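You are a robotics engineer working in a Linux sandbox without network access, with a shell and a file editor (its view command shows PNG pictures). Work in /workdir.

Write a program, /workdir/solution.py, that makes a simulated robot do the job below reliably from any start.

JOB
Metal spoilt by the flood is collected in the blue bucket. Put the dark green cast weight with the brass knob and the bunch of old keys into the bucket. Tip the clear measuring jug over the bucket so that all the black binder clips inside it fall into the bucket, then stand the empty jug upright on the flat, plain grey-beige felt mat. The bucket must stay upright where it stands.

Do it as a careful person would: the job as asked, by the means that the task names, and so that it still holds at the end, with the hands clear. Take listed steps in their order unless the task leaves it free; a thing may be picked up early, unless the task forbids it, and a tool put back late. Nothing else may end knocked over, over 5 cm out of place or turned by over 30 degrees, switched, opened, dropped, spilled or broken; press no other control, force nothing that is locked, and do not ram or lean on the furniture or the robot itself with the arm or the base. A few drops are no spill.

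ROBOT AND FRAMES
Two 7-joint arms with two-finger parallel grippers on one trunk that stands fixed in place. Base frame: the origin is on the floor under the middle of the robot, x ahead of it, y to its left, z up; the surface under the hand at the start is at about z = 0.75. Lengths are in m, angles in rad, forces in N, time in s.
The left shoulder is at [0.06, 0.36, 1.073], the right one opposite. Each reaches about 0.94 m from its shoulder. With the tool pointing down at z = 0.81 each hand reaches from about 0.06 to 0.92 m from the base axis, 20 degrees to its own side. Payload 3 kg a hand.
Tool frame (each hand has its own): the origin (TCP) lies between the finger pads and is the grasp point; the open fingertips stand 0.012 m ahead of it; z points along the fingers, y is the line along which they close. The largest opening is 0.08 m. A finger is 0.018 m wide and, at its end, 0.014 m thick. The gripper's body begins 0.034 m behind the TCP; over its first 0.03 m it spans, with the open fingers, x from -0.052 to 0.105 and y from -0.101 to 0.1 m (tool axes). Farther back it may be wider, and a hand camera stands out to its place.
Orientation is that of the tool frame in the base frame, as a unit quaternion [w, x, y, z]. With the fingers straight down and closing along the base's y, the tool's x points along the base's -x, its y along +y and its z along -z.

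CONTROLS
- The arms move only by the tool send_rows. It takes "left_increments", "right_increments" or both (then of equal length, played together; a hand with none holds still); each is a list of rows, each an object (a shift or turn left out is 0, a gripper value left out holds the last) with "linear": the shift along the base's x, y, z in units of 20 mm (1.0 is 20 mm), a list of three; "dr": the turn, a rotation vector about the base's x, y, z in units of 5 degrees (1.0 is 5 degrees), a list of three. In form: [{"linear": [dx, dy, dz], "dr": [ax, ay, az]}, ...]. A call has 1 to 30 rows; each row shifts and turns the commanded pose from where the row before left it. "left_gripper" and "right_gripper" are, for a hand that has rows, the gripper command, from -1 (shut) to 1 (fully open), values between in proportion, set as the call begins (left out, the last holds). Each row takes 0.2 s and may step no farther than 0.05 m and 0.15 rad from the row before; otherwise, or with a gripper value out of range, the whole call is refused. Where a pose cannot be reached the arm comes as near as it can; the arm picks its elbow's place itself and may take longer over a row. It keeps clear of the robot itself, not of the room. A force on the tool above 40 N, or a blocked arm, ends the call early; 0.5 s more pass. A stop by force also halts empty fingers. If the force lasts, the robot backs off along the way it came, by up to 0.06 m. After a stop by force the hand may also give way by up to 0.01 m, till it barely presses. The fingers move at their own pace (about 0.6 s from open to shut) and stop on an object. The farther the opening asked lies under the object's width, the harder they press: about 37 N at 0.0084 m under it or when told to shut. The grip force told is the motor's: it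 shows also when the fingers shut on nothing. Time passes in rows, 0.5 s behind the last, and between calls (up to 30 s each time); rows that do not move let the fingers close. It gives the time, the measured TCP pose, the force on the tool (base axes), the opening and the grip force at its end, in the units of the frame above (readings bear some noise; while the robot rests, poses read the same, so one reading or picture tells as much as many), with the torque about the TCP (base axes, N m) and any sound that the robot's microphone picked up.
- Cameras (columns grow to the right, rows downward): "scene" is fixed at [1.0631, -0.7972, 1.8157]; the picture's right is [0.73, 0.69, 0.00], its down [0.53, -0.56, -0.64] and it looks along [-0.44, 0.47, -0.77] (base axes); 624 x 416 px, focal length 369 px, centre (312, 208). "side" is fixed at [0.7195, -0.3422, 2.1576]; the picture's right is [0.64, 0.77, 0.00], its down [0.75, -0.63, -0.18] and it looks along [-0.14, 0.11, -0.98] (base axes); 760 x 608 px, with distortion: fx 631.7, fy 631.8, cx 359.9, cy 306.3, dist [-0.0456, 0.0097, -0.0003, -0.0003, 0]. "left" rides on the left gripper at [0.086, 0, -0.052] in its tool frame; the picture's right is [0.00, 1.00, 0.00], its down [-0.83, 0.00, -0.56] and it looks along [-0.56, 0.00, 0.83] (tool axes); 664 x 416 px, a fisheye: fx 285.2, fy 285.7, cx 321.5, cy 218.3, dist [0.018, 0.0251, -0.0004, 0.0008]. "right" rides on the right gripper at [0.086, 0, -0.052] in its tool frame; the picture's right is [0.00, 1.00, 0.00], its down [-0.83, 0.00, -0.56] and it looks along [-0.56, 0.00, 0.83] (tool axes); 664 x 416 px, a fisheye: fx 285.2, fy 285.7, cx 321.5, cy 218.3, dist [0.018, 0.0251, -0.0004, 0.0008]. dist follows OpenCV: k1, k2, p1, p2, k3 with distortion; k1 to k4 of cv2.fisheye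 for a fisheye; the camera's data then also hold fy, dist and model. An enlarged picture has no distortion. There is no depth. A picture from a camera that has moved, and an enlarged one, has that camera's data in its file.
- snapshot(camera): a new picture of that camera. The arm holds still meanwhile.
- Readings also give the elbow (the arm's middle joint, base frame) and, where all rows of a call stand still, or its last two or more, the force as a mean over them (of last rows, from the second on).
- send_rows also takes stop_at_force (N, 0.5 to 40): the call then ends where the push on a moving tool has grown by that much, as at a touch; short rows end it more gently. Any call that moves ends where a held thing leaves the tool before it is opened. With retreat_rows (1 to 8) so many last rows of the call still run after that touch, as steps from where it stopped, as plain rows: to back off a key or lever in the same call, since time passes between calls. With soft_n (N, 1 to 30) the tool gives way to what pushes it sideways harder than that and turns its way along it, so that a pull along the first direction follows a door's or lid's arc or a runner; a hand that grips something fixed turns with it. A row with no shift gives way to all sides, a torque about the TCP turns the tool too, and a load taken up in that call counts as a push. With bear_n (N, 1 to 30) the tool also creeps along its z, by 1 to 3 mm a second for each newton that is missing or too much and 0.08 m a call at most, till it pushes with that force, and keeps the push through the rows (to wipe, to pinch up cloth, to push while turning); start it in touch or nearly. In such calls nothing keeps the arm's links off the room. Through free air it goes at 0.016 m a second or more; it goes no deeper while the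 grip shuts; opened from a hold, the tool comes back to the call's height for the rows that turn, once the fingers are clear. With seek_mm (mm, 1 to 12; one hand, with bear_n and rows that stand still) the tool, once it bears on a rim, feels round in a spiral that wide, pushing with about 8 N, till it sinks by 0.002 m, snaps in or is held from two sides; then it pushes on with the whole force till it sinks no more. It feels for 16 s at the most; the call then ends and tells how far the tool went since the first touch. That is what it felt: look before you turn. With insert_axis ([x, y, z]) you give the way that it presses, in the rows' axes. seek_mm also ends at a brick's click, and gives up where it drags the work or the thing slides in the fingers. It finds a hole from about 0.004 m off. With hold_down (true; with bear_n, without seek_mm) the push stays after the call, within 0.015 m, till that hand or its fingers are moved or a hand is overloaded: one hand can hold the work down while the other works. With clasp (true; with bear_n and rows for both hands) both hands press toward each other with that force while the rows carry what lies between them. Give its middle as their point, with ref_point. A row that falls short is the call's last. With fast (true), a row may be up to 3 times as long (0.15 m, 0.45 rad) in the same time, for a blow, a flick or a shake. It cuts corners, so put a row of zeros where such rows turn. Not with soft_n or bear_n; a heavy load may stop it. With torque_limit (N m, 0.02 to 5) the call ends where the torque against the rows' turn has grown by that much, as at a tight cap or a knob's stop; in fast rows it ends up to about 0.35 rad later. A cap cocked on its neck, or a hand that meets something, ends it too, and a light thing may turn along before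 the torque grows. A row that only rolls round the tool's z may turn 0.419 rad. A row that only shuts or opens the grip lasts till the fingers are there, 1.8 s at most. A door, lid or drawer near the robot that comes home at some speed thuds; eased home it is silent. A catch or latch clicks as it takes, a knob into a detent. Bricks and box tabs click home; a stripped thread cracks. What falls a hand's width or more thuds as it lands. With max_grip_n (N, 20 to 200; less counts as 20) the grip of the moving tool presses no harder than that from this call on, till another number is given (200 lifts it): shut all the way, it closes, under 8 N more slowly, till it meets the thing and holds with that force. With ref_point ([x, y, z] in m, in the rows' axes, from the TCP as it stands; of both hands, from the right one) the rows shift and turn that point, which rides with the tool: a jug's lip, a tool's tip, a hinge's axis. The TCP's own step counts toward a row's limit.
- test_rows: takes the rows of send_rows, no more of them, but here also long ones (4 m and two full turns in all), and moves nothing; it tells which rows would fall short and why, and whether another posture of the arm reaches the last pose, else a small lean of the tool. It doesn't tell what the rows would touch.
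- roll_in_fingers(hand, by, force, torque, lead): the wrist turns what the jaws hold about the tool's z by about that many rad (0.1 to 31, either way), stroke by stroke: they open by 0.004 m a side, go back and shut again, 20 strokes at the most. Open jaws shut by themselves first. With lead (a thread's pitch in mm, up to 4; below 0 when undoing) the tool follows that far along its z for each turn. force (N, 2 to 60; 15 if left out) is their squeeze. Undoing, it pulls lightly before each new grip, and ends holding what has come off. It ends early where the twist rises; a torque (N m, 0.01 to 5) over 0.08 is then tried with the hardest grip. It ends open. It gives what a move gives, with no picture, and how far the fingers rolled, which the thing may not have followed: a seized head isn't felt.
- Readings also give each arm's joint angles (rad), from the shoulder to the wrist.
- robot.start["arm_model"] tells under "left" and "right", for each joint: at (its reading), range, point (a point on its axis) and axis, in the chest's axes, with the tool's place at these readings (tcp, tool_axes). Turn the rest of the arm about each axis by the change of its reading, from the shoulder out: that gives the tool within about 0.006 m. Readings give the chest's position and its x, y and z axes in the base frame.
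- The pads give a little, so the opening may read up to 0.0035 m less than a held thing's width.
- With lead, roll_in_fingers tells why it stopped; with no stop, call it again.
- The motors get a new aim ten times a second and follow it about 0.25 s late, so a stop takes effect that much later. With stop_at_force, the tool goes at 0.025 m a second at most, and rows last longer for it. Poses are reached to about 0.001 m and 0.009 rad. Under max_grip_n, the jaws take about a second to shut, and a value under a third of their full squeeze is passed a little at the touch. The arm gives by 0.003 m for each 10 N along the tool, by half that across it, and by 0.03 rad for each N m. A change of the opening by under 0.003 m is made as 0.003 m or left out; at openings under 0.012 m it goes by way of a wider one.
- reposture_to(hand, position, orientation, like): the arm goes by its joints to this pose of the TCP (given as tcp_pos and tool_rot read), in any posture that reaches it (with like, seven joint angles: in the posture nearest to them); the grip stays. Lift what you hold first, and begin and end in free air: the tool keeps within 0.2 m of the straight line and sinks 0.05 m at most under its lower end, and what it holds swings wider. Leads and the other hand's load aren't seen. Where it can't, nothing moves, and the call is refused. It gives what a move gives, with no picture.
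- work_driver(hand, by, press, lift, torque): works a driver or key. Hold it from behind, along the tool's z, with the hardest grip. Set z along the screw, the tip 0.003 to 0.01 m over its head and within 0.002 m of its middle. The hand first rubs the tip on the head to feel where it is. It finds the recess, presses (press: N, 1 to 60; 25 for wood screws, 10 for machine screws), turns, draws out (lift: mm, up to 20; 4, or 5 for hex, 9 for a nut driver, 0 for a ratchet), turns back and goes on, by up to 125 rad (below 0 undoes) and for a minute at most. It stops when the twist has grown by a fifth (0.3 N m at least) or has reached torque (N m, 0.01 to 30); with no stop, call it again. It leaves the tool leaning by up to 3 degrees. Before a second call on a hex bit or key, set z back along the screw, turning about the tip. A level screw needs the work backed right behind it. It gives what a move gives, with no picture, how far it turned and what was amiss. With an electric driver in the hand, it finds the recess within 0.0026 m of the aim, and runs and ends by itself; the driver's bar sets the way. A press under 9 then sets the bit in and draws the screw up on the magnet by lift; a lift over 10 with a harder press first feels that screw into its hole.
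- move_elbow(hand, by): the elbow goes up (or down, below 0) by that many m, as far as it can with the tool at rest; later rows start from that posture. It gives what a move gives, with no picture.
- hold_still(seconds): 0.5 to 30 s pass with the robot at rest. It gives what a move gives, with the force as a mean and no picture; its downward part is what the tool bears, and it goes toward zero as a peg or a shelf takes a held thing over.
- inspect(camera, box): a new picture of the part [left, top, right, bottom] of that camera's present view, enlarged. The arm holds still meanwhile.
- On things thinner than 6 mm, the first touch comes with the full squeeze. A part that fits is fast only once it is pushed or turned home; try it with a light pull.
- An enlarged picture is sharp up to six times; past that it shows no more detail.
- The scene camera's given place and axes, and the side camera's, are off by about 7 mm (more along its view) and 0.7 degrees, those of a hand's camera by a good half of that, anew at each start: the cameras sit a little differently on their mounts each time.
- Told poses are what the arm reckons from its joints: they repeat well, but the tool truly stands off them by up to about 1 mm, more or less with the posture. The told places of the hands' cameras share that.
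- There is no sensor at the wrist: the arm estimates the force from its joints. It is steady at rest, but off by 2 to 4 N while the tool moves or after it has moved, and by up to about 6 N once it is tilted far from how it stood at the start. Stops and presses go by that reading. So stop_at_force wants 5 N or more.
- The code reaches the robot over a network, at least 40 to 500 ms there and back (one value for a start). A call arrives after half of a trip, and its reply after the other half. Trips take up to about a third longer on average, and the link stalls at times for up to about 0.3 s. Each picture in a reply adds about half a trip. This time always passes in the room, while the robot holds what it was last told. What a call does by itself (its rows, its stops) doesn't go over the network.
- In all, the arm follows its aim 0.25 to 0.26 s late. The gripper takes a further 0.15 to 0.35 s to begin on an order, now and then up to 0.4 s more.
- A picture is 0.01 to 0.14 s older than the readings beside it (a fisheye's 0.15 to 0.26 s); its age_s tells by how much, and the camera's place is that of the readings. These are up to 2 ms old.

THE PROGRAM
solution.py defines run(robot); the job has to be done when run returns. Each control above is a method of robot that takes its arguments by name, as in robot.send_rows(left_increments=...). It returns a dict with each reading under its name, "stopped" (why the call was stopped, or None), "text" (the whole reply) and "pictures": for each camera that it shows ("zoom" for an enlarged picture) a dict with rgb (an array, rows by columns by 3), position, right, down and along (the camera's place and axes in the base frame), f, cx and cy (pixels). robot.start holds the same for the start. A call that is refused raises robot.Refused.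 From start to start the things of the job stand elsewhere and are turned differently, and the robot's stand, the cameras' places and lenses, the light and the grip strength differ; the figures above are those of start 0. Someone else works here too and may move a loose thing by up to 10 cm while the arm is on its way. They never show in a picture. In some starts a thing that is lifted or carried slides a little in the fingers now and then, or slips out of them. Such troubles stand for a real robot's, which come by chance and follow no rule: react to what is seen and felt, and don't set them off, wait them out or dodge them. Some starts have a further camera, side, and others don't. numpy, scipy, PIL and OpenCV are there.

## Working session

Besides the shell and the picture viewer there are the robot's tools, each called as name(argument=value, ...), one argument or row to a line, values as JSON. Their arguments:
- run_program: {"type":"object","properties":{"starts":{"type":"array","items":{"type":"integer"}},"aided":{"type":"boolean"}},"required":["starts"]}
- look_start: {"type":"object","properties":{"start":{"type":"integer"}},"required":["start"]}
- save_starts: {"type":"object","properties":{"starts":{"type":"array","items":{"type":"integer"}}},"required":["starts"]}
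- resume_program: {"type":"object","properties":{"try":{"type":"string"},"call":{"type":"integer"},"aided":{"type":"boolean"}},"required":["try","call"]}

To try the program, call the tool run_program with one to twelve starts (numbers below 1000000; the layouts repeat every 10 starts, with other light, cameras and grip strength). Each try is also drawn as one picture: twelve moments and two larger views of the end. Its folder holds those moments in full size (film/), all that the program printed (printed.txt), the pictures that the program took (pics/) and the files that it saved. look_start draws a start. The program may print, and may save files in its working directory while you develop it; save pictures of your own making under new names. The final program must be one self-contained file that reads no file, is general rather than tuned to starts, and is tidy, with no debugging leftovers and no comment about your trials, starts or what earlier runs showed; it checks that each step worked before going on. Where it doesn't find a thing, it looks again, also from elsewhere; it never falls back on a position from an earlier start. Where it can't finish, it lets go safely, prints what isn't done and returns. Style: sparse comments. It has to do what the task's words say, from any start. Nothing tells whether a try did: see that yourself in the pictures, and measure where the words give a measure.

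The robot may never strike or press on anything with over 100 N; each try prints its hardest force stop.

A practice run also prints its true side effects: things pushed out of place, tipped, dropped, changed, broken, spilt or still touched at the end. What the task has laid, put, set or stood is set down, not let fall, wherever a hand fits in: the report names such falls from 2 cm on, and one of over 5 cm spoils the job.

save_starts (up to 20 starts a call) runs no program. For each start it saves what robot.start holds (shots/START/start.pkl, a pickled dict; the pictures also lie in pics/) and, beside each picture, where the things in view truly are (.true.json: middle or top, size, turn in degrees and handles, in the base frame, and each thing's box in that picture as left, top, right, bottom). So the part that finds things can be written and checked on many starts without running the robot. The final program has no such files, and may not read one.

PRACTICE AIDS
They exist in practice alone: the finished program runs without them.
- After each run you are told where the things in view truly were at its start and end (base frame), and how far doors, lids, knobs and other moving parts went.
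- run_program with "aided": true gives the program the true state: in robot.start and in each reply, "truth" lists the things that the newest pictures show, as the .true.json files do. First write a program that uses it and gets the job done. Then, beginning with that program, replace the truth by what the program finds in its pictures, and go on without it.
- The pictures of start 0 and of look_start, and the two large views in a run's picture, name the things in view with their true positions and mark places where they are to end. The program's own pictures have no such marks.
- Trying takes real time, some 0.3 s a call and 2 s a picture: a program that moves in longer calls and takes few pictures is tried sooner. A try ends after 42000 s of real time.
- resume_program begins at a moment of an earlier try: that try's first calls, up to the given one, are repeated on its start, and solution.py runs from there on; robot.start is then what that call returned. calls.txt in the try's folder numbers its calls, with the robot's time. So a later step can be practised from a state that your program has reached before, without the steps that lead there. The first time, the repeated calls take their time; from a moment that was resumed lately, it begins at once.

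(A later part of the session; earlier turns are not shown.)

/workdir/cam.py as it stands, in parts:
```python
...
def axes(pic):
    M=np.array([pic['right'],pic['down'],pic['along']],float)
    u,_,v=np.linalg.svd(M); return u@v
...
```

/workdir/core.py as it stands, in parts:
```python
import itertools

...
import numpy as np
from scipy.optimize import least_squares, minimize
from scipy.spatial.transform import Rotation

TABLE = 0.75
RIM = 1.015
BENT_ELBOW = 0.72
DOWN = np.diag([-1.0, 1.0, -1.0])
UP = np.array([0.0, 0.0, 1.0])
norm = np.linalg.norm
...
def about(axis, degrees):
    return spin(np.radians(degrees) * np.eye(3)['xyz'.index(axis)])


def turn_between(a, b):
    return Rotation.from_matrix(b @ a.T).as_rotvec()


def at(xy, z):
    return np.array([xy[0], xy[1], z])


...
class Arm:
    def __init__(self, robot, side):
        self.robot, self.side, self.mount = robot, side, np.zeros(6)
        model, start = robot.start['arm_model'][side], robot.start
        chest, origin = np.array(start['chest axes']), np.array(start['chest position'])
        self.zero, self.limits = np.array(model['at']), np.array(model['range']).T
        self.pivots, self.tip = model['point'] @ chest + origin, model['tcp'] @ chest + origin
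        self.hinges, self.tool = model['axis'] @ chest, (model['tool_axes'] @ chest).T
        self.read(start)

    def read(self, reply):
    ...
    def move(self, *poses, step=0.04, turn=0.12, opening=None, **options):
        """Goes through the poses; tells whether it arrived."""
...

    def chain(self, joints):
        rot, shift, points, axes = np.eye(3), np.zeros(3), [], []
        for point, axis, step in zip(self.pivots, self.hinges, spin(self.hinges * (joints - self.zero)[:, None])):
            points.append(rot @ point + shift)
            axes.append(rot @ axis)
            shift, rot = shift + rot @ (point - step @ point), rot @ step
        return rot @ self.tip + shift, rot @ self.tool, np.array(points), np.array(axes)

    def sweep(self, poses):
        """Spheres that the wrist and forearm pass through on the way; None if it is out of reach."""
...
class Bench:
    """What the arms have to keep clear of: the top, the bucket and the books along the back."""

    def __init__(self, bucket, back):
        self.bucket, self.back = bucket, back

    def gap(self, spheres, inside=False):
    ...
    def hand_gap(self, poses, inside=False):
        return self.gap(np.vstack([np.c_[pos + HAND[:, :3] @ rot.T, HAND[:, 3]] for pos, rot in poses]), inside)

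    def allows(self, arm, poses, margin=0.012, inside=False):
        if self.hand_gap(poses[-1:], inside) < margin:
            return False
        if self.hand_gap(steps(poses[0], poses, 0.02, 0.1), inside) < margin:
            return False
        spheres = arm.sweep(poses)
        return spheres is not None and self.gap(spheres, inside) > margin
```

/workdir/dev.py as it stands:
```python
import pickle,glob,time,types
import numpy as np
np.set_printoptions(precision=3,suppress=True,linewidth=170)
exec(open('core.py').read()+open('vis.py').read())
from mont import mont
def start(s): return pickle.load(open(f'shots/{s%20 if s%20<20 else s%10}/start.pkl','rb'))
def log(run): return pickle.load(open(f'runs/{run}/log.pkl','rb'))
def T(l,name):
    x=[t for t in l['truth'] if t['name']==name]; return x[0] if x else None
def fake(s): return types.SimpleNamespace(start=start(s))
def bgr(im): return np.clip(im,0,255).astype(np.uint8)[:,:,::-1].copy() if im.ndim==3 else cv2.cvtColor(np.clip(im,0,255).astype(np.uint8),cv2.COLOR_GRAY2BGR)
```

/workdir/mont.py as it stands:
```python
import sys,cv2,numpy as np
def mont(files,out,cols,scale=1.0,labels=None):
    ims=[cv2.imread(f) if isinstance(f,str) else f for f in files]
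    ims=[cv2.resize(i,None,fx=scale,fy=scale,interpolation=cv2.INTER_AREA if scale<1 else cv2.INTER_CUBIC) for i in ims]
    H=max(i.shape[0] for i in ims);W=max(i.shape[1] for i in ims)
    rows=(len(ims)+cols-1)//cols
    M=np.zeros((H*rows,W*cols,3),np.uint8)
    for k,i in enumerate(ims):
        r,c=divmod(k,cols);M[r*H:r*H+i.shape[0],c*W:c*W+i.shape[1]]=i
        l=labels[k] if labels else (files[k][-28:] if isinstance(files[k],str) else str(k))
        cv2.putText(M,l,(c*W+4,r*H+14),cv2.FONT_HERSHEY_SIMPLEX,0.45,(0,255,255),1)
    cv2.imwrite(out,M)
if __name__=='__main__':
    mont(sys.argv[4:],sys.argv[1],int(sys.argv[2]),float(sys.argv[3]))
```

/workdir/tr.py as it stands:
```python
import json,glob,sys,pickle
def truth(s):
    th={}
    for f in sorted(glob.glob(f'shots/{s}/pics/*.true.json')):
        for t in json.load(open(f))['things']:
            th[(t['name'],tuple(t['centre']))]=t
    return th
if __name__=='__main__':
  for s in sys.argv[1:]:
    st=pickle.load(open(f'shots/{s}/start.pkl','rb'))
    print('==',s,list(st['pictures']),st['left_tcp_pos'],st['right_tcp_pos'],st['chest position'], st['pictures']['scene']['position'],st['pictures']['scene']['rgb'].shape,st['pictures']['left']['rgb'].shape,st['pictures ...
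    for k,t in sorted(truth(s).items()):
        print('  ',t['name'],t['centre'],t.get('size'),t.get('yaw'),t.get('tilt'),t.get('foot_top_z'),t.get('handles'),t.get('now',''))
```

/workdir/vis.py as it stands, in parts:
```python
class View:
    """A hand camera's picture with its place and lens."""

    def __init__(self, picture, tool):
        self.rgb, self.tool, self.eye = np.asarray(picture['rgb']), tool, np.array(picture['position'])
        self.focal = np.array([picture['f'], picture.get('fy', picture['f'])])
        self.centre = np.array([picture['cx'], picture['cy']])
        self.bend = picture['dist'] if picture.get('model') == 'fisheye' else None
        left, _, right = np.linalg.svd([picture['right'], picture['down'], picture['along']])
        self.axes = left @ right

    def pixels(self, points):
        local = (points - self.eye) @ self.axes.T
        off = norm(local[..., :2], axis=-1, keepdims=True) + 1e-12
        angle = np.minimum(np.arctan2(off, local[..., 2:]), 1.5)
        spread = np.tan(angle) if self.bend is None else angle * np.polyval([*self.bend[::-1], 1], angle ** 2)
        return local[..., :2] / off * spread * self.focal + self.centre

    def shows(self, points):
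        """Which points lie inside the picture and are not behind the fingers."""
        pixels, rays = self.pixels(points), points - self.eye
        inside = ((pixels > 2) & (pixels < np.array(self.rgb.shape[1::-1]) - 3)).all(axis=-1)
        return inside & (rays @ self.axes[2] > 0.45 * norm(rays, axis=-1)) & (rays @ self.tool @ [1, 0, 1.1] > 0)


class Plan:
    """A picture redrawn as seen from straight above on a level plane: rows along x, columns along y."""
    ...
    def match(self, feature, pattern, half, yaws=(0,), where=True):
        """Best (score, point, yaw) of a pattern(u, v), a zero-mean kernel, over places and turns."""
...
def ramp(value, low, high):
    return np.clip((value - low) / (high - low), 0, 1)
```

View /workdir/v/a.png

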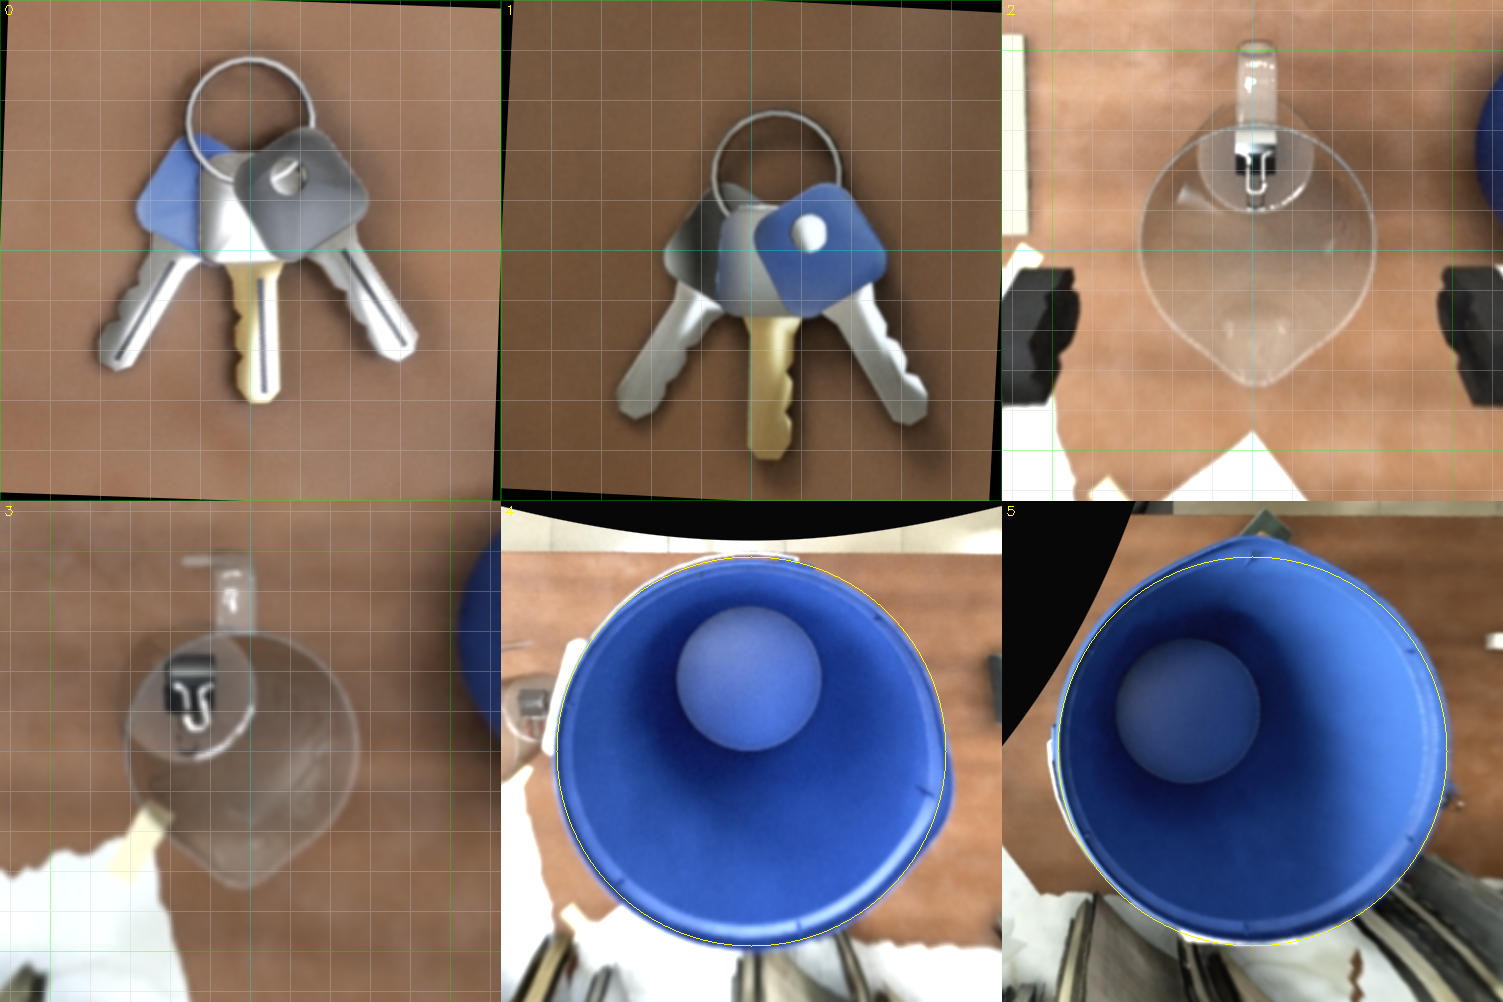

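```bash
cd /workdir; cat > find.py <<'E'


Seen = collections.namedtuple('Seen', 'point yaw score upright', defaults=(True,))


def contrast(gap, inner, outer):
    """Kernel: the mean just inside an outline minus the mean just outside it."""
    inside, around = (gap < 0) & (gap > -inner), (gap >= 0) & (gap < outer)
    return inside / inside.sum() - around / around.sum()


def slab(u, v, length, width):
    return np.maximum(abs(u) - length / 2, abs(v) - width / 2)


def directions(image, floor):
    """Edge directions as doubled angles, fading out for slopes under floor."""
    dx, dy = np.gradient(np.atleast_3d(image), axis=(0, 1))
    xx, yy, xy = (dx * dx).sum(2), (dy * dy).sum(2), (dx * dy).sum(2)
    return np.dstack([xx - yy, 2 * xy]) / (xx + yy + floor ** 2)[..., None]


def keys_pattern(u, v):
    gaps = []
    for angle in np.radians([-31, 0, 31]):
        along = (u + 0.022) * np.cos(angle) + v * np.sin(angle)
        across = v * np.cos(angle) - (u + 0.022) * np.sin(angle)
        gaps += [slab(along - 0.0175, across, 0.022, 0.022), slab(along - 0.042, across, 0.028, 0.008)]
    return contrast(np.min(gaps, axis=0), 1, 0.009)


def jug_pattern(u, v):
    spout = 0.013 * np.maximum(0, 1 - abs(np.arctan2(v, u)) / 0.6)
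    gap = np.minimum(np.hypot(u, v) - 0.059 - spout, slab(u + 0.078, v, 0.044, 0.019))
    near = np.exp(-(gap / 0.0025) ** 2)
    return directions(gap, 1e-6) * near[..., None] / near.sum()


def bare(plan, radius):
    """The share of bare wood round each cell, leaving the bucket aside."""
    size = (int(2 * radius / plan.res) | 1,) * 2
    counted = plan.seen * (1 - plan.blue)
    return cv2.blur((1 - plan.other) * counted, size) / (cv2.blur(counted, size) + 0.02)


def find_bucket(view, near, reach):
    plan = Plan(view, at(near, RIM - 0.003), reach + 0.16, 0.002 + reach / 200)
    blue = np.where(plan.seen, plan.blue, 0.5)
    score, point, _ = plan.match(blue, lambda u, v: contrast(np.hypot(u, v) - 0.137, 0.008, 0.008), 0.15)
    return Seen(point, 0, score) if score > 0.3 else None


def find_weight(view, near, reach):
    plan = Plan(view, at(near, TABLE + 0.022), reach + 0.07, 0.0005 + reach / 200)
    dark = (plan.other > 0.5) & (plan.blue < 0.5) & (plan.light < 0.3) & plan.seen
    size = int(0.012 / plan.res)
    dark = cv2.morphologyEx(dark.astype(np.uint8), cv2.MORPH_OPEN, np.ones((size | 1, size | 1)))
    surround, found = bare(plan, 0.075), []
    for outline in cv2.findContours(dark, cv2.RETR_EXTERNAL, cv2.CHAIN_APPROX_NONE)[0]:
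        (j, i), sides, _ = cv2.minAreaRect(outline)
        short, long = np.sort(sides) * plan.res
        filled = cv2.contourArea(outline) / max(np.prod(sides), 1)
        if 0.024 < short < 0.085 and 0.05 < long < 0.13 and filled > 0.65:
            found.append((surround[int(i), int(j)] * filled, outline[:, 0, ::-1]))
    score, cells = max(found, key=lambda f: f[0], default=(0, None))
    if score < 0.35:
        return None
    body = plan.xy[tuple(cells.T)]
    middle = (body.min(0) + body.max(0)) / 2
    top = Plan(view, at(middle, TABLE + 0.05), 0.035, 0.0005)
    knob, point, _ = top.match(ramp(top.yellow, -0.1, 0.25), lambda u, v: contrast(np.hypot(u, v) - 0.012, 1, 0.005),
                               0.018, where=norm(top.xy - middle, axis=2) < 0.01)
    brass = plan.xy[(plan.yellow > 0.3) & (plan.red < 0.15) & (norm(plan.xy - middle, axis=2) < 0.045)]
    centre, sides, angle = cv2.minAreaRect(np.vstack([body, brass]).astype(np.float32) * 1000)
    yaw = angle + 90 * (sides[0] < sides[1])
    return Seen(point, yaw, knob) if knob > 0.55 else Seen(at(np.array(centre) / 1000, plan.z), yaw, score, False)


def find_keys(view, near, reach):
    plan = Plan(view, at(near, TABLE + 0.004), reach + 0.06, 0.0008 + reach / 300)
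    size = int(0.035 / plan.res) | 1
    bucket = cv2.dilate(cv2.morphologyEx(plan.blue, cv2.MORPH_OPEN, np.ones((size, size))), np.ones((3, 3)))
    metal = np.maximum(plan.other, ramp(plan.yellow, 0.15, 0.4)) * (1 - bucket)
    score, point, yaw = plan.match(metal, keys_pattern, 0.055, range(0, 360, 10), bare(plan, 0.07) > 0.55)
    score, point, yaw = plan.match(metal, keys_pattern, 0.055, yaw + np.arange(-6, 7, 2), norm(plan.xy - point[:2], axis=2) < 0.01)
    return Seen(point, yaw, score) if score > 0.1 else None


def find_jug(view, near, reach, foot=TABLE):
    plan = Plan(view, at(near, foot + 0.143), reach + 0.11, 0.0008 + reach / 300)
    edges = directions(np.dstack([2 * plan.red, plan.light]), 8 * plan.res) * plan.seen[..., None]
    score, point, yaw = plan.match(edges, jug_pattern, 0.105, range(0, 360, 10), norm(plan.xy - near[:2], axis=2) < reach)
    score, point, yaw = plan.match(edges, jug_pattern, 0.105, yaw + np.arange(-6, 7, 1.5), norm(plan.xy - point[:2], axis=2) < 0.01)
    return Seen(point, yaw, score) if score > 0.1 else None


def find_mat(view, near, reach):
    plan = Plan(view, at(near, TABLE + 0.005), reach + 0.15, 0.003)
    felt = plan.other * (1 - plan.blue) * ramp(plan.light, 0.1, 0.3) * ramp(plan.yellow, -0.32, -0.22)
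    score, point, yaw = plan.match(np.where(plan.seen, felt, 0.3), lambda u, v: contrast(slab(u, v, 0.2, 0.17), 1, 0.015),
                                   0.155, range(0, 180, 6))
    return Seen(point, yaw, score) if score > 0.1 else None
E
sed -i 's/^import itertools/import collections\nimport itertools/' core.py
sed -i "s/open('vis.py').read())/open('vis.py').read()+open('find.py').read())/" dev.py
cat > t.py <<'E'
from dev import *
from tr import truth
def err(f,t,off=0,sym=360):
    if f is None: return 'NONE'.ljust(22)
    e=(f.point[:2]-t['centre'][:2]-np.array([off,0]))*1000; return ('%.0f,%.0f y%.0f s%.2f%s'%(*e,(f.yaw-t['yaw']-180*(off>0)+sym/2)%sym-sym/2,f.score,'' if f.upright else 'L')).ljust(22)
t0=time.time()
for s in range(20):
    S=start(s); G={t['name']:t for t in truth(s).values()}; l=View(S['pictures']['left'],DOWN); r=View(S['pictures']['right'],DOWN)
    c=np.array([.65,.45]); d=np.array([.62,-.4])
    print('%2d'%s,err(find_bucket(l,np.array([.6,0]),.3),G['bucket'],sym=1),err(find_bucket(r,np.array([.6,0]),.3),G['bucket'],sym=1),'W',err(find_weight(l,c,.35),G['bench weight'],sym=180),'K',err(find_keys(l,c,.35),G['bunch of keys']),'J',err(find_jug(r,np.array([.62,-.28]),.3),G['measuring jug'],.015),'M',err(find_mat(r,d,.4),G['pressing felt'],sym=180))
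print(time.time()-t0)
E
python3 t.py
```

```text
 0 -1,3 y0 s0.70          1,23 y0 s0.39          W -0,2 y-0 s0.60         K 2,2 y4 s0.71           J -1,12 y3 s0.65         M -0,8 y2 s0.92         
 1 -1,-2 y0 s0.50         -2,-9 y0 s0.54         W 2,-5 y1 s0.67          K -1,-3 y9 s0.58         J -0,-3 y0 s0.72         M -1,0 y-2 s0.93        
 2 -1,4 y0 s0.47          -4,2 y0 s0.59          W NONE                   K -5,3 y4 s0.65          J -3,3 y0 s0.75          M -1,3 y1 s0.95         
 3 -6,4 y0 s0.60          -3,0 y0 s0.35          W -4,1 y-0 s0.62         K -3,-3 y4 s0.63         J -3,-2 y2 s0.68         M -4,-4 y0 s0.84        
 4 -5,7 y0 s0.66          -5,2 y0 s0.49          W -1,7 y0 s0.48L         K 1,4 y4 s0.72           J -7,2 y2 s0.73          M -7,5 y-1 s0.96        
 5 -8,-5 y0 s0.57         1,1 y0 s0.56           W -13,-10 y1 s0.63       K -12,-12 y2 s0.68       J -1,-0 y3 s0.61         M -0,-4 y0 s0.94        
 6 -1,8 y0 s0.64          -6,-5 y0 s0.60         W 0,-1 y1 s0.63          K -2,2 y3 s0.77          J -5,-1 y0 s0.52         M -5,-4 y-1 s0.78       
 7 -7,7 y0 s0.64          0,-5 y0 s0.57          W -8,5 y-0 s0.68L        K -9,6 y5 s0.69          J -1,-4 y2 s0.72         M -1,-2 y2 s0.90        
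 8 -16,1 y0 s0.32         -11,-14 y0 s0.40       W -2,-3 y-1 s0.59L       K 0,-1 y-1 s0.55         J -8,-10 y0 s0.63        M -9,-14 y2 s0.91       
 9 0,-2 y0 s0.56          -9,-1 y0 s0.64         W -3,-0 y1 s0.66         K -2,1 y3 s0.62          J -8,1 y2 s0.79          M -6,1 y0 s0.92         
10 0,-2 y0 s0.69          -5,-7 y0 s0.69         W 2,-9 y-1 s0.61         K 4,-8 y8 s0.55          J -4,-2 y0 s0.65         M -2,-2 y2 s0.91        
11 -2,2 y0 s0.67          -11,2 y0 s0.36         W -1,-1 y1 s0.71         K -4,-2 y5 s0.58         J -8,3 y0 s0.64          M -8,6 y-2 s0.93        
12 -5,-5 y0 s0.62         -14,-2 y0 s0.68        W -5,-6 y-1 s0.58        K -5,-11 y6 s0.56        J -15,3 y0 s0.73         M -17,5 y1 s0.94        
13 -8,1 y0 s0.60          -1,-7 y0 s0.36         W -5,-1 y0 s0.58         K -3,-5 y2 s0.57         J 2,-6 y0 s0.64          M 3,-7 y0 s0.86         
14 -1,-0 y0 s0.57         -6,1 y0 s0.32          W -4,0 y-2 s0.52L        K -1,1 y10 s0.63         J -9,0 y0 s0.68          M -9,2 y-1 s0.94        
15 3,4 y0 s0.43           -1,7 y0 s0.48          W 0,2 y-1 s0.62L         K 4,6 y8 s0.54           J -5,2 y0 s0.62          M -3,2 y0 s0.94         
16 -8,-5 y0 s0.64         4,-0 y0 s0.51          W -9,-10 y0 s0.67L       K -10,-9 y5 s0.71        J 0,0 y0 s0.63           M 0,-2 y-1 s0.74        
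17 -4,5 y0 s0.66          -2,13 y0 s0.41         W -2,-2 y1 s0.64         K -7,-4 y5 s0.54         J -5,7 y0 s0.72          M -4,7 y2 s0.92         
18 -6,2 y0 s0.52          -2,1 y0 s0.40          W -6,-1 y1 s0.69         K -5,-2 y-1 s0.61        J -4,-3 y0 s0.63         M -4,-3 y2 s0.93        
19 -7,-1 y0 s0.62         -3,-0 y0 s0.50         W NONE                   K -6,-5 y3 s0.61         J -5,-2 y0 s0.75         M -5,-4 y0 s0.93        
26.140443801879883
```

```bash
cd /workdir
python3 - <<'E'
s=open('vis.py').read()
s=s.replace("""    def __init__(self, picture, tool):
        self.rgb, self.tool, self.eye = np.asarray(picture['rgb']), tool, np.array(picture['position'])
""","""    def __init__(self, picture, tool, opening=0.08):
        self.rgb, self.eye = np.asarray(picture['rgb']), np.array(picture['position'])
        self.tool, self.opening = tool, opening
""").replace("""        return inside & (rays @ self.axes[2] > 0.45 * norm(rays, axis=-1)) & (rays @ self.tool @ [1, 0, 1.1] > 0)
""","""        x, y, z = np.moveaxis(rays @ self.tool, -1, 0)
        fingers = (x + 1.1 * z < 0) & (0.077 * abs(y) < -x * (self.opening / 2 + 0.035))
        return inside & (rays @ self.axes[2] > 0.45 * norm(rays, axis=-1)) & ~fingers & (x + 3 * z > 0)
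""")
open('vis.py','w').write(s)
s=open('core.py').read()
s=s.replace("""    def chain(self, joints):""","""    def view(self):
        return View(self.robot.snapshot(camera=self.side)['pictures'][self.side], self.rot, self.width)

    def zoom(self, view, point, span):
        middle, half = view.pixels(point), span * view.focal[0] / norm(point - view.eye)
        box = np.clip([*(middle - half), *(middle + half)], 0, view.rgb.shape[1::-1] * 2).astype(int).tolist()
        return View(self.robot.inspect(camera=self.side, box=box)['pictures']['zoom'], self.rot, self.width)

    def chain(self, joints):""")
s=s.replace("""        self.read(start)
""","""        self.home = np.array([0.45, 0.5 if side == 'left' else -0.5, 1.2]), DOWN
        self.read(start)
""").replace("self.robot, self.side, self.mount = robot, side, np.zeros(6)","self.robot, self.side = robot, side")
s=s.replace("""    def __init__(self, bucket, back):
        self.bucket, self.back = bucket, back
""","""    def __init__(self):
        self.bucket, self.back = np.full(2, 9.0), 0.85

    def outward(self, point, radius):
        \"\"\"The level shift that takes a point to at least that far from the bucket's axis.\"\"\"
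        off = point[:2] - self.bucket
        return at(off * max(0, radius / norm(off) - 1), 0)
""")
open('core.py','w').write(s)
s=open('find.py').read()
s=s.replace("return Seen(point, yaw, score) if score > 0.1 else None\n\n\ndef find_jug","return Seen(point, yaw, score) if score > (0.65 if view.bend is None else 0.42) else None\n\n\ndef find_jug")
s=s.replace("return Seen(point, yaw, score) if score > 0.1 else None\n\n\ndef find_mat","return Seen(point, yaw, score) if score > 0.36 else None\n\n\ndef find_mat")
s=s.replace("return Seen(point, yaw, score) if score > 0.1 else None\n","return Seen(point, yaw, score) if score > 0.55 else None\n")
s+='''

def find_jug_floor(view, near, foot):
    plan = Plan(view, at(near, foot + 0.002), 0.09, 0.0015)
    edges = directions(np.dstack([2 * plan.red, plan.light]), 0.015) * plan.seen[..., None]
    score, point, _ = plan.match(edges, lambda u, v: outline(np.hypot(u, v) - 0.048), 0.055)
    return Seen(point, 0, score)


def find_back(view, near):
    """Where the bare top ends behind a place."""
    plan = Plan(view, at(near, TABLE), 0.3, 0.004)
    clutter = np.where(plan.seen, plan.other * (1 - plan.blue), 1) > 0.5
    clutter = cv2.morphologyEx(clutter.astype(np.uint8), cv2.MORPH_OPEN, np.ones((19, 19)))
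    x = np.where((clutter > 0) & (plan.xy[..., 0] > near[0]), plan.xy[..., 0], near[0] + 0.3).min(axis=0)
    return np.percentile(x[abs(plan.xy[0, :, 1] - near[1]) < 0.12], 20)


def dark_area(view, centre, radius):
    """Area of black things on a level disc."""
    plan = Plan(view, centre, radius, 0.001)
    grey = abs(plan.log[..., 0] - plan.log[..., 2]) < 0.28
    inside = norm(plan.xy - centre[:2], axis=2) < radius
    white = np.percentile(np.log(view.rgb[..., 1] + 6.0), 97)
    return np.sum(grey & inside & (plan.log[..., 1] < white - 0.9)) * plan.res ** 2


def bucket_contents(view, bucket):
    """Areas of all that lies in the bucket, and of its bright steel."""
    plan = Plan(view, at(bucket, TABLE + 0.015), 0.1, 0.001)
    inside = norm(plan.xy - bucket, axis=2) < 0.1
    things = inside & (plan.blue < 0.5)
    steel = things & (plan.log[..., 0] > np.median(plan.log[..., 0][inside]) + 0.5)
    return np.array([things.sum(), steel.sum()]) * plan.res ** 2
'''
s=s.replace('''    gap = np.minimum(np.hypot(u, v) - 0.059 - spout, slab(u + 0.078, v, 0.044, 0.019))
    near = np.exp(-(gap / 0.0025) ** 2)
    return directions(gap, 1e-6) * near[..., None] / near.sum()
''','''    return outline(np.minimum(np.hypot(u, v) - 0.059 - spout, slab(u + 0.078, v, 0.044, 0.019)))
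''').replace('''def keys_pattern''','''def outline(gap):
    """Kernel: how well edges run along an outline."""
    near = np.exp(-(gap / 0.0025) ** 2)
    return directions(gap, 1e-6) * near[..., None] / near.sum()


def keys_pattern''').replace("for outline in cv2","for border in cv2").replace("minAreaRect(outline)","minAreaRect(border)").replace("contourArea(outline)","contourArea(border)").replace("outline[:, 0, ::-1]","border[:, 0, ::-1]")
open('find.py','w').write(s)
E
cat > job.py <<'E'


def leaning(yaw, leans):
    """The tool pointing down at that yaw, then leant ever more to all sides."""
    upright = about('z', yaw) @ DOWN
    yield upright
    for lean, way in itertools.product(leans, range(0, 360, 45)):
        yield about('z', way) @ about('y', lean) @ about('z', -way) @ upright


def cancel_mount_error(sightings):
    """Where a thing truly is, from its apparent places under different turns of the hand."""
    rows, places = [], []
    for view, point in sightings:
        ray = point - view.eye
        rows.append(np.c_[np.eye(2), (np.eye(3) - np.outer(ray / ray[2], UP))[:2] @ view.tool])
        places.append(point[:2])
    small = np.c_[np.zeros((3, 2)), 0.08 * np.eye(3)]
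    fit = np.linalg.lstsq(np.vstack([*rows, small]), np.r_[np.ravel(places), 0, 0, 0], rcond=None)[0]
    return fit[:2], norm(fit[2:])


class Job:
    def __init__(self, robot):
        self.robot, self.bench = robot, Bench()
        self.left, self.right = Arm(robot, 'left'), Arm(robot, 'right')

    def route(self, arm, poses, margin):
        """The poses, or a detour to them, if the way is free."""
        return next((path for path in (poses, [arm.home, *poses]) if self.bench.allows(arm, path, margin)), None)

    def look(self, arm, point, yaw=0, distance=0.3):
        """A picture from above a point, with nothing in the line of sight."""
        for rot in leaning(yaw, (12, 24, 36)):
            pos = point - rot @ [0.03, 0, distance]
            sight = np.c_[np.linspace(pos + rot @ CAMERA, point, 12)[:-2], np.full(10, 0.025)]
            in_bucket = norm(point[:2] - self.bench.bucket) < 0.05
            if self.bench.gap(sight, in_bucket) > 0 and (path := self.route(arm, [(pos, rot)], 0.04)):
                arm.move(*path, opening=0.08)
                break
        return arm.view()

    def search(self, arm, find, spots):
        """Looks from one spot after another and measures the first thing that stands a closer look."""
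        for spot in spots:
            view = self.look(arm, at(spot, TABLE), distance=0.42)
            seen = find(view, np.add(spot, (0.12, 0)), 0.33)
            for _ in range(2):
                if seen and norm(seen.point[:2] - self.bench.bucket) > 0.1:
                    seen, steady = self.measure(arm, find, seen)
                    if steady:
                        return seen
        return None

    def measure(self, arm, find, seen):
        sightings = []
        for yaw in (-90 if arm is self.left else 80, 0):
            wide = self.look(arm, seen.point, yaw)
            seen = find(wide, seen.point, 0.11)
            if seen is None or norm(seen.point[:2] - self.bench.bucket) < 0.1:
                return None, False
            view = arm.zoom(wide, seen.point, 0.125 if find is find_jug else 0.085)
            seen = find(view, seen.point, 0.015)
            if seen is None:
                return None, False
            sightings.append((view, seen.point))
        place, error = cancel_mount_error(sightings)
        if arm is self.left:
            self.bench.back = find_back(wide, place)
        return seen._replace(point=at(place, seen.point[2])), error < 0.016

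    def find_bucket(self):
        views = (View(self.robot.start['pictures'][arm.side], arm.rot) for arm in (self.left, self.right))
        found = [find_bucket(view, (0.62, 0), 0.35) for view in views]
        for x, y in ((0.45, 0.15), (0.45, 0.45), (0.3, 0.0), (0.6, 0.1)):
            if any(found):
                self.bench.bucket = max(filter(None, found), key=lambda seen: seen.score).point[:2]
                return True
            self.left.move((np.array([x, y, 1.25]), DOWN))
            found = [find_bucket(self.left.view(), (x + 0.15, y - 0.1), 0.35)]
        return False

    def bucket_moved(self, view):
        seen = find_bucket(view, self.bench.bucket, 0.11)
        moved = seen is not None and norm(seen.point[:2] - self.bench.bucket) > 0.02
        if moved:
            self.bench.bucket = seen.point[:2]
        return moved

    def look_in_bucket(self):
        for _ in range(2):
            view = self.look(self.left, at(self.bench.bucket, RIM), distance=0.19)
            if not self.bucket_moved(view):
                break
        if seen := find_bucket(view, self.bench.bucket, 0.02):
            self.bench.bucket = seen.point[:2]
        floor = at(self.bench.bucket, TABLE)
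        return bucket_contents(self.left.zoom(view, floor, 0.12), self.bench.bucket)

    def collect(self, find, grips, gain):
        """Puts one thing into the bucket, and fetches it again wherever it falls."""
        before, last, failed = self.look_in_bucket(), [], []
        for _ in range(12):
            ring = [self.bench.bucket + 0.27 * about('z', way)[:2, 0] for way in (90, 140, 45, 180)]
            seen = self.search(self.left, find, [*last, (0.48, 0.42), *ring, (0.6, 0.68), (0.72, 0.45)])
            if seen is None:
                break
            last = [seen.point[:2] - (0.08, 0)]
            if self.pick(find, seen, grips(seen), failed):
                delivered = self.deliver()
                contents = self.look_in_bucket()
                if delivered and (contents - before > gain).any():
                    return True
        return (self.look_in_bucket() - before > gain).any()

    def plan_pick(self, seen, grips, failed):
        choices = []
        for (cost, yaw, height, opening, widths), lean in itertools.product(grips, range(-60, 61, 12)):
            rot = about('z', yaw) @ about('y', lean) @ DOWN
            lowest = TABLE - 0.0005 - 0.012 * rot[2, 2] + 0.009 * abs(rot[2, 0])
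            cost += 2 * abs(lean) + 0.15 * abs((yaw + 180) % 360 - 180)
            cost += sum(80 for other in failed if norm(turn_between(rot, other)) < 0.3)
            choices.append((cost, yaw, at(seen.point, max(height, lowest)), rot, opening, widths))
        choices.sort(key=lambda choice: choice[0])
        for margin, (_, yaw, pos, rot, opening, widths) in itertools.product((0.02, 0.007), choices):
            near = pos - 0.06 * rot[:, 2]
            if self.bench.hand_gap([(pos, rot)]) < margin:
                continue
            for radius in (0.235, 0.3):
                clear = near + self.bench.outward(near, radius)
                off = clear[:2] - self.bench.bucket
                gate = at(self.bench.bucket + radius * off / norm(off), CARRY), about('z', yaw) @ DOWN
                way_in = [(at(clear, clear[2] + 0.1), rot), (clear, rot), (near, rot), (pos, rot)]
                way_out = [(near, rot), (clear, rot), gate]
                if path := self.route(self.left, way_in + way_out, margin):
                    return path[:-3], way_out, opening, widths
        return None

    def pick(self, find, seen, grips, failed):
        """Takes the thing and lifts it to beside the bucket's rim; tells whether it was taken."""
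        arm, plan = self.left, self.plan_pick(seen, grips, failed)
        if plan is None:
            return False
        way_in, way_out, opening, (least, most) = plan
        taken = False
        if arm.move(*way_in[:-1], opening=opening) and still_there(arm.view(), find, seen):
            arm.move(way_in[-1], step=0.015, stop_at_force=8)
            arm.move(opening=0)
            taken = least < arm.width < most
            if not taken:
                failed.append(arm.rot)
                arm.move(opening=opening)
        for pose in way_out:
            arm.move(pose) or arm.move(pose)
        return taken

    def plan_lowering(self):
        """Poses over the bucket and as deep in it as the hand and wrist have room."""
        arm, best = self.left, None
        held = np.degrees(np.arctan2(-arm.rot[1, 0], -arm.rot[0, 0]))
        for rot in itertools.chain(*zip(leaning(held, (8, 16, 24)), leaning(held / 2, (8, 16, 24)))):
            middle = self.bench.bucket + 0.06 * rot[:2, 2]
            top = at(middle, CARRY), rot
            if arm.sweep([top]) is None:
                continue
            depths = np.arange(TABLE + 0.06, CARRY, 0.01)
            z = next((z for z in depths if self.bench.allows(arm, [top, (at(middle, z), rot)], 0.011, True)), CARRY)
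            if best is None or z < best[1][0][2]:
                best = top, (at(middle, z), rot)
            if z < 0.92:
                break
        return best

    def deliver(self):
        """Lowers the held thing into the bucket; tells whether it left the fingers inside the rim."""
        arm = self.left
        for _ in range(2):
            plan = self.plan_lowering()
            if arm.width < EMPTY or plan is None or not arm.move(plan[0]):
                break
            if not self.bucket_moved(arm.view()):
                arm.move(plan[1], step=0.025)
                break
        inside = norm(arm.pos[:2] - self.bench.bucket) < 0.1
        if not inside and arm.width > EMPTY:
            aside = arm.pos + self.bench.outward(arm.pos, 0.3)
            arm.move((aside, arm.rot), (at(aside, 0.86), arm.rot))
            arm.move((at(aside, TABLE + 0.012), arm.rot), step=0.015, stop_at_force=6)
        arm.move(opening=0.08)
        arm.move((at(arm.pos, CARRY), arm.rot))
        return inside

    def hook_jug(self, jug, foot):
        """Takes the jug with one finger through its handle and lifts it above the bucket's rim."""
        arm, heading = self.right, about('z', jug.yaw)
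        pos, rot = at(jug.point, foot) + heading @ HOOK_PLACE, heading @ HOOK_TURN
        entry = pos - 0.005 * heading[:, 0]
        near = entry - 0.06 * rot[:, 2]
        clear = pos + 0.015 * UP + self.bench.outward(jug.point, 0.245)
        way_in = [(near + 0.16 * UP, rot), (near, rot)]
        way_out = [(pos + 0.015 * UP, rot), (clear, rot), (at(clear, JUG_CARRY), rot)]
        path = self.route(arm, [*way_in, (pos, rot), *way_out], 0.01)
        if path is None:
            return False
        if arm.move(*path[:-4], opening=0.04):
            floor = find_jug_floor(arm.view(), jug.point, foot)
            if norm(floor.point[:2] - jug.point[:2]) < 1 and arm.move((entry, rot), (pos, rot), step=0.015):
                arm.move(opening=0)
                if 0.007 < arm.width < 0.0125:
                    arm.move(*way_out)
                    return arm.width > EMPTY
                arm.move(opening=0.04)
        arm.move((entry, rot), *way_in[::-1], step=0.025)
        return False

    def plan_pour(self):
        """The hand rolls on the spot over the bucket, so the lip stays inside the rim even if the jug swings."""
        arm, bucket = self.right, self.bench.bucket
        bearing = np.degrees(np.arctan2(*(bucket - arm.pivots[0, :2])[::-1]))
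        for tilt, short, first, last in itertools.product((135, 125, 115), (0.02, 0.04), (45, 60, 75), (25, 10, 40)):
            path = []
            for roll in np.linspace(0, tilt, 10):
                rot = level_tool(bearing + np.interp(roll, (0, 105), (first, last))) @ about('z', roll)
                path.append((at(bucket, np.interp(roll, (0, 75), (JUG_CARRY, 1.175))) - short * rot[:, 2], rot))
            if self.bench.allows(arm, path, 0.02):
                return path
        return None

    def pour(self):
        arm, path = self.right, None
        for _ in range(3):
            path = self.plan_pour()
            if path is None or not arm.move(path[0]):
                return False
            if not self.bucket_moved(self.left.view()):
                break
        for attempt in range(3):
            arm.move(*path[1:7])
            arm.move(*path[7:], turn=0.07)
            pos, rot = arm.pos, arm.rot
            arm.move(*[(pos + 0.015 * UP, rot), (pos, rot)] * 3 * attempt)
            arm.move(*path[-2::-1])
            floor = arm.pos + arm.rot @ HOOK_TURN.T @ (0.012 * UP - HOOK_PLACE)
            if arm.width < EMPTY or dark_area(arm.view(), floor, 0.035) < 2e-4:
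                break
        return arm.width > EMPTY

    def stand_jug(self, place):
        """Sets the jug down by touch; where it meets the top early it has swung, and the hand rolls it upright."""
        arm = self.right
        for yaw in (-20, 0, -40, 20, -60):
            heading = about('z', yaw)
            pos, level = place + heading @ HOOK_PLACE, heading @ HOOK_TURN
            path = [(at(pos, JUG_CARRY), level), (pos + 0.06 * UP, level)]
            if self.bench.allows(arm, [*path, (pos, level), (pos - 0.07 * level[:, 2], level)], 0.02):
                break
        arm.move(*path)
        swing = 0
        for _ in range(7):
            rot = level @ about('z', -swing)
            arm.move((pos - 0.014 * UP, rot), step=0.012, stop_at_force=5)
            early = arm.pos[2] - pos[2] + 0.012 * (1 - np.cos(np.radians(swing)))
            if early < 0.005 or swing >= 70:
                break
            swing = min(70, swing + early / 0.002)
            arm.move((arm.pos + 0.012 * UP, rot), (arm.pos + 0.012 * UP, level @ about('z', -swing)))
        arm.move(opening=0.035)
        near = arm.pos - 0.07 * arm.rot[:, 2]
        arm.move((near, arm.rot), step=0.02)
        arm.move((near + 0.2 * UP, level))

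    def empty_jug(self):
        """Pours the jug out and stands it on the mat; returns what is left undone."""
        arm, poured, hint = self.right, False, []
        self.look(self.left, at(self.bench.bucket + (-0.05, 0.36), TABLE), distance=0.45)
        spots = [(0.48, -0.4), (0.45, -0.15), (0.5, -0.7), (0.65, -0.35)]
        undone = ['the clips are not poured into the bucket', 'the jug does not stand on the mat']
        for _ in range(6):
            views = (self.look(arm, at(spot, TABLE), distance=0.42) for spot in spots)
            mat = next(filter(None, (find_mat(view, (0.6, -0.45), 0.35) for view in views)), None)
            jug = self.search(arm, find_jug, hint + spots)
            if jug is None:
                break
            on_mat = mat is not None and slab(*((jug.point - mat.point) @ about('z', mat.yaw))[:2], 0.2, 0.17) < -0.05
            foot = TABLE + 0.005 * on_mat
            full = not poured or dark_area(arm.view(), at(jug.point, foot + 0.012), 0.04) > 2e-4
            undone = [text for text, open_ in (('the clips are not poured into the bucket', full),
                                               ('the jug does not stand on the mat', not on_mat)) if open_]
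            if not full and (on_mat or mat is None):
                break
            if self.hook_jug(jug, foot):
                poured = self.pour() if full else poured
                place = mat.point if mat else at(jug.point, foot)
                self.stand_jug(place)
                hint = [place[:2] - (0.08, 0)]
        return undone

    def work(self):
        found = self.find_bucket()
        self.right.move(self.right.home)
        if not found:
            return ['the bucket was not found, so nothing is done']
        undone = []
        if not self.collect(find_weight, weight_grips, (0.0015, 1)):
            undone.append('the weight is not in the bucket')
        if not self.collect(find_keys, keys_grips, (0.0003, 0.0001)):
            undone.append('the keys are not in the bucket')
        return undone + self.empty_jug()


def level_tool(bearing):
    return about('z', bearing - 90) @ about('x', 90) @ DOWN


def still_there(view, find, seen):
    if again := find(view, seen.point, 0.04):
        return norm(again.point[:2] - seen.point[:2]) < 0.015 or again.upright != seen.upright
    plan = Plan(view, seen.point, 0.06, 0.002)
    return np.maximum(plan.other, ramp(plan.yellow, 0.15, 0.4))[norm(plan.xy - seen.point[:2], axis=2) < 0.01].mean() > 0.4


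def weight_grips(seen):
    """Ways to take it: (cost, yaw, height, opening, widths that show a sound grip)."""
    if seen.upright:
        return [(0, yaw, TABLE + 0.046, 0.06, (0.022, 0.026)) for yaw in range(-165, 100, 15)]
    return [(abs(skew) * 3, seen.yaw + skew + flip, TABLE + 0.028, 0.08, (0.02, 0.075))
            for skew in (0, -12, 12) for flip in (0, 180)]


def keys_grips(seen):
    return [(cost, seen.yaw + skew + flip, TABLE, opening, (0.015, 0.076)) for flip in (0, 180)
            for cost, skew, opening in ((0, 0, 0.066), (25, -12, 0.066), (25, 12, 0.066), (70, 90, 0.08), (90, 30, 0.08))]


def run(robot):
    job = Job(robot)
    undone = job.work()
    for arm in (job.left, job.right):
        arm.move(arm.home)
    print('Not done: ' + '; '.join(undone) + '.' if undone else 'Done.')
E
python3 - <<'E'
s=open('/workdir/core.py').read()
s=s.replace("BENT_ELBOW = 0.72\n","CARRY = RIM + 0.077\nJUG_CARRY = RIM + 0.21\nBENT_ELBOW = 0.72\nEMPTY = 0.0012\nCAMERA = np.array([0.086, 0, -0.052])\n")
s=s.replace("def turn_between","HOOK_PLACE = np.array([-0.071, 0, 0.1325])\nHOOK_TURN = about('z', -13) @ about('x', 90) @ DOWN\n\n\ndef turn_between")
s=s.replace("from scipy.optimize import least_squares, minimize\n","")
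open('/workdir/core.py','w').write(s)
E
cat > spy.py <<'E'


# ---- dev logger ----
import pickle, traceback, time
LOG=[]; EV=[]; ST={'truth':{}, 't':0}
def say(*a,loud=False):
    line='%4.0f '%ST['t']+' '.join(str(x) for x in a); EV.append(line)
    if loud: print(line)
class Spy:
    def __init__(s,r): s.r=r; s.start=r.start; s.Refused=r.Refused; s.note(r.start,'start')
    def note(s,o,name):
        ST['t']=o.get('time_s',ST['t'])
        for t in o.get('truth',[]):
            if t['name'] in('bench weight','bunch of keys','measuring jug','bucket','pressing felt'):
                old=ST['truth'].get(t['name'])
                if old and name!='start' and norm(np.subtract(old['centre'],t['centre']))>.006 and t['centre'][2]<(.84 if t['name']!='bucket' else 2) and abs(old['centre'][2]-t['centre'][2])<.004:
                    say('  moved',t['name'],old['centre'][:2],old['yaw'],'->',t['centre'][:2],t['yaw'],'L',o.get('left_tcp_pos'),'R',o.get('right_tcp_pos'))
                ST['truth'][t['name']]=t
        extra=[x for x in o.get('text','').split('\n') if 'heard' in x or 'leant' in x]
        if (o.get('stopped') and 'as was asked' not in o['stopped']) or extra: say('  !',o.get('stopped'),extra,'L',o.get('left_tcp_pos'),'R',o.get('right_tcp_pos'))
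    def __getattr__(s,name):
        def f(**kw):
            o=getattr(s.r,name)(**kw); s.note(o,name); return o
        return f
_vi=View.__init__
def vi(s,picture,tool,opening=.08):
    _vi(s,picture,tool,opening); s.n=len(LOG); LOG.append(dict(pic=picture,rot=tool,width=opening,truth=list(ST['truth'].values()),calls=[],t=ST['t']))
View.__init__=vi
def wrap(name,thing=None):
    f=globals()[name]
    def g(view,*a):
        r=f(view,*a); LOG[view.n]['calls'].append((name,a)); t=ST['truth'].get(thing); txt=r
        if isinstance(r,Seen):
            txt='%s y%.0f s%.2f%s'%(r.point[:2].round(3),r.yaw,r.score,'' if r.upright else ' LYING')
            if t: txt+=' err %s'%((r.point[:2]-tc(t))*1000).round(0)
        say('   #%d'%view.n,name,a[1:] if thing else '',txt); return r
    globals()[name]=g
def tc(t):
    return np.array(t['centre'][:2])-(.015*about('z',t['yaw'])[:2,0] if 'jug' in t['name'] else 0)
NAMES={'find_bucket':'bucket','find_weight':'bench weight','find_keys':'bunch of keys','find_jug':'measuring jug','find_jug_floor':'measuring jug','find_mat':'pressing felt'}
for n,t in NAMES.items(): wrap(n,t); globals()[n].thing=t
for n in ('find_back','dark_area','bucket_contents'): wrap(n)
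def method(name,show):
    f=getattr(Job,name)
    def g(s,*a,**k):
        t0=time.process_time(); r=f(s,*a,**k); say(name,show(s,r,*a),'(cpu %.1f)'%(time.process_time()-t0)); return r
    setattr(Job,name,g)
def lean(R): return 'yaw%.0f lean%.0f'%(np.degrees(np.arctan2(R[1,1],R[0,1]))-90,np.degrees(np.arccos(-R[2,2].clip(-1,1))))
def sm(s,r,arm,find,seen):
    t=ST['truth'].get(find.thing)
    return r[1], r[0] and (r[0].point[:2].round(4), t and ('ERR',((r[0].point[:2]-tc(t))*1000).round(1),'dyaw %.0f'%((r[0].yaw-t['yaw']+90)%180-90),'tilt',t['tilt']))
method('measure',sm)
method('plan_pick',lambda s,r,*a: r and (lean(r[0][-1][1]),'r %.3f'%norm(r[0][-1][0][:2]-s.bench.bucket),'back %.2f'%s.bench.back,len(r[0])))
method('pick',lambda s,r,*a:(r,s.left.width))
method('plan_lowering',lambda s,r:r and (lean(r[1][1]),r[1][0].round(3)))
method('deliver',lambda s,r:r)
method('hook_jug',lambda s,r,*a:(r,s.right.width))
method('plan_pour',lambda s,r:r and (np.degrees(norm(turn_between(r[0][1],r[-1][1]))).round(),r[-1][0].round(3),r[-1][1][:,2].round(2)))
method('pour',lambda s,r:(r,s.right.width))
method('stand_jug',lambda s,r,*a:ST['truth'].get('measuring jug',{}).get('tilt'))
_mv=Arm.move
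def mv(s,*p,**k):
    r=_mv(s,*p,**k)
    if k.get('opening')==0: say('  grip',s.side,s.width,s.pos)
    elif not r: say('  short',s.side,s.pos,'for',p and p[-1][0].round(3),(s.stopped or '')[-40:],s.joints)
    return r
Arm.move=mv
_run=run
def run(robot):
    try: _run(Spy(robot))
    except Exception: print(traceback.format_exc()[-700:])
    finally:
        pickle.dump(LOG,open('log.pkl','wb')); open('events.txt','w').write('\n'.join(EV).replace('np.float64','').replace('array','')+'\n')
E
cat > build.sh <<'E'
#!/bin/bash
cd /workdir; cat core.py vis.py find.py job.py > solution.py
[ "$1" = dev ] && cat spy.py $2 >> solution.py
python3 -c "import solution" && wc -l solution.py
E
chmod +x build.sh; ./build.sh dev; python3 - <<'E'
from dev import *
print((about('z',-13)@about('x',90)@DOWN@about('z',90)).round(2)); print((about('y',90)@about('z',-13)@about('x',90)@DOWN).round(2))
for s in (3,10,11,12):
    for l in log(f'013_start{s}'):
        t=T(l,'measuring jug'); c=np.array(t['centre'])-.015*about('z',t['yaw'])[:,0]; v=View(l['pic'],l['rot'],l['width'])
        if l['tag'] in('pre','down') and t['tilt']<2:
            f=find_jug_floor(v,c,t['foot_top_z'][0]); print(s,l['tag'],((f.point-c)[:2]*1000).round(),round(f.score,2),end=' | ')
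        if l['tag'] in('over','back'): print(l['tag'],'%.5f'%dark_area(v,at(c,t['foot_top_z'][0]+.012),.035),end=' | ')
    print()
E
```

```text
787 solution.py
[[-0.    0.97  0.22]
 [ 0.   -0.22  0.97]
 [ 1.    0.   -0.  ]]
[[-0.    1.   -0.  ]
 [ 0.22  0.    0.97]
 [ 0.97  0.   -0.22]]
3 pre [-5.  0.] 0.55 | over 0.00192 | back 0.00005 | 3 down [-12.   1.] 0.43 | 3 down [-10.   1.] 0.41 | 3 down [-10.   1.] 0.43 | 
10 pre [-2.  5.] 0.54 | over 0.00162 | back 0.00000 | 10 down [-6.  4.] 0.39 | 10 down [-6.  4.] 0.41 | 10 down [-6.  3.] 0.39 | 
11 pre [-6.  3.] 0.51 | over 0.00167 | back 0.00000 | 11 down [-6.  4.] 0.39 | 11 down [-4.  4.] 0.39 | 
12 pre [-6.  8.] 0.51 | over 0.00156 | back 0.00005 | 12 down [-3.  6.] 0.47 | 12 down [-1.  6.] 0.48 | 12 down [-2.  5.] 0.47 | 
```

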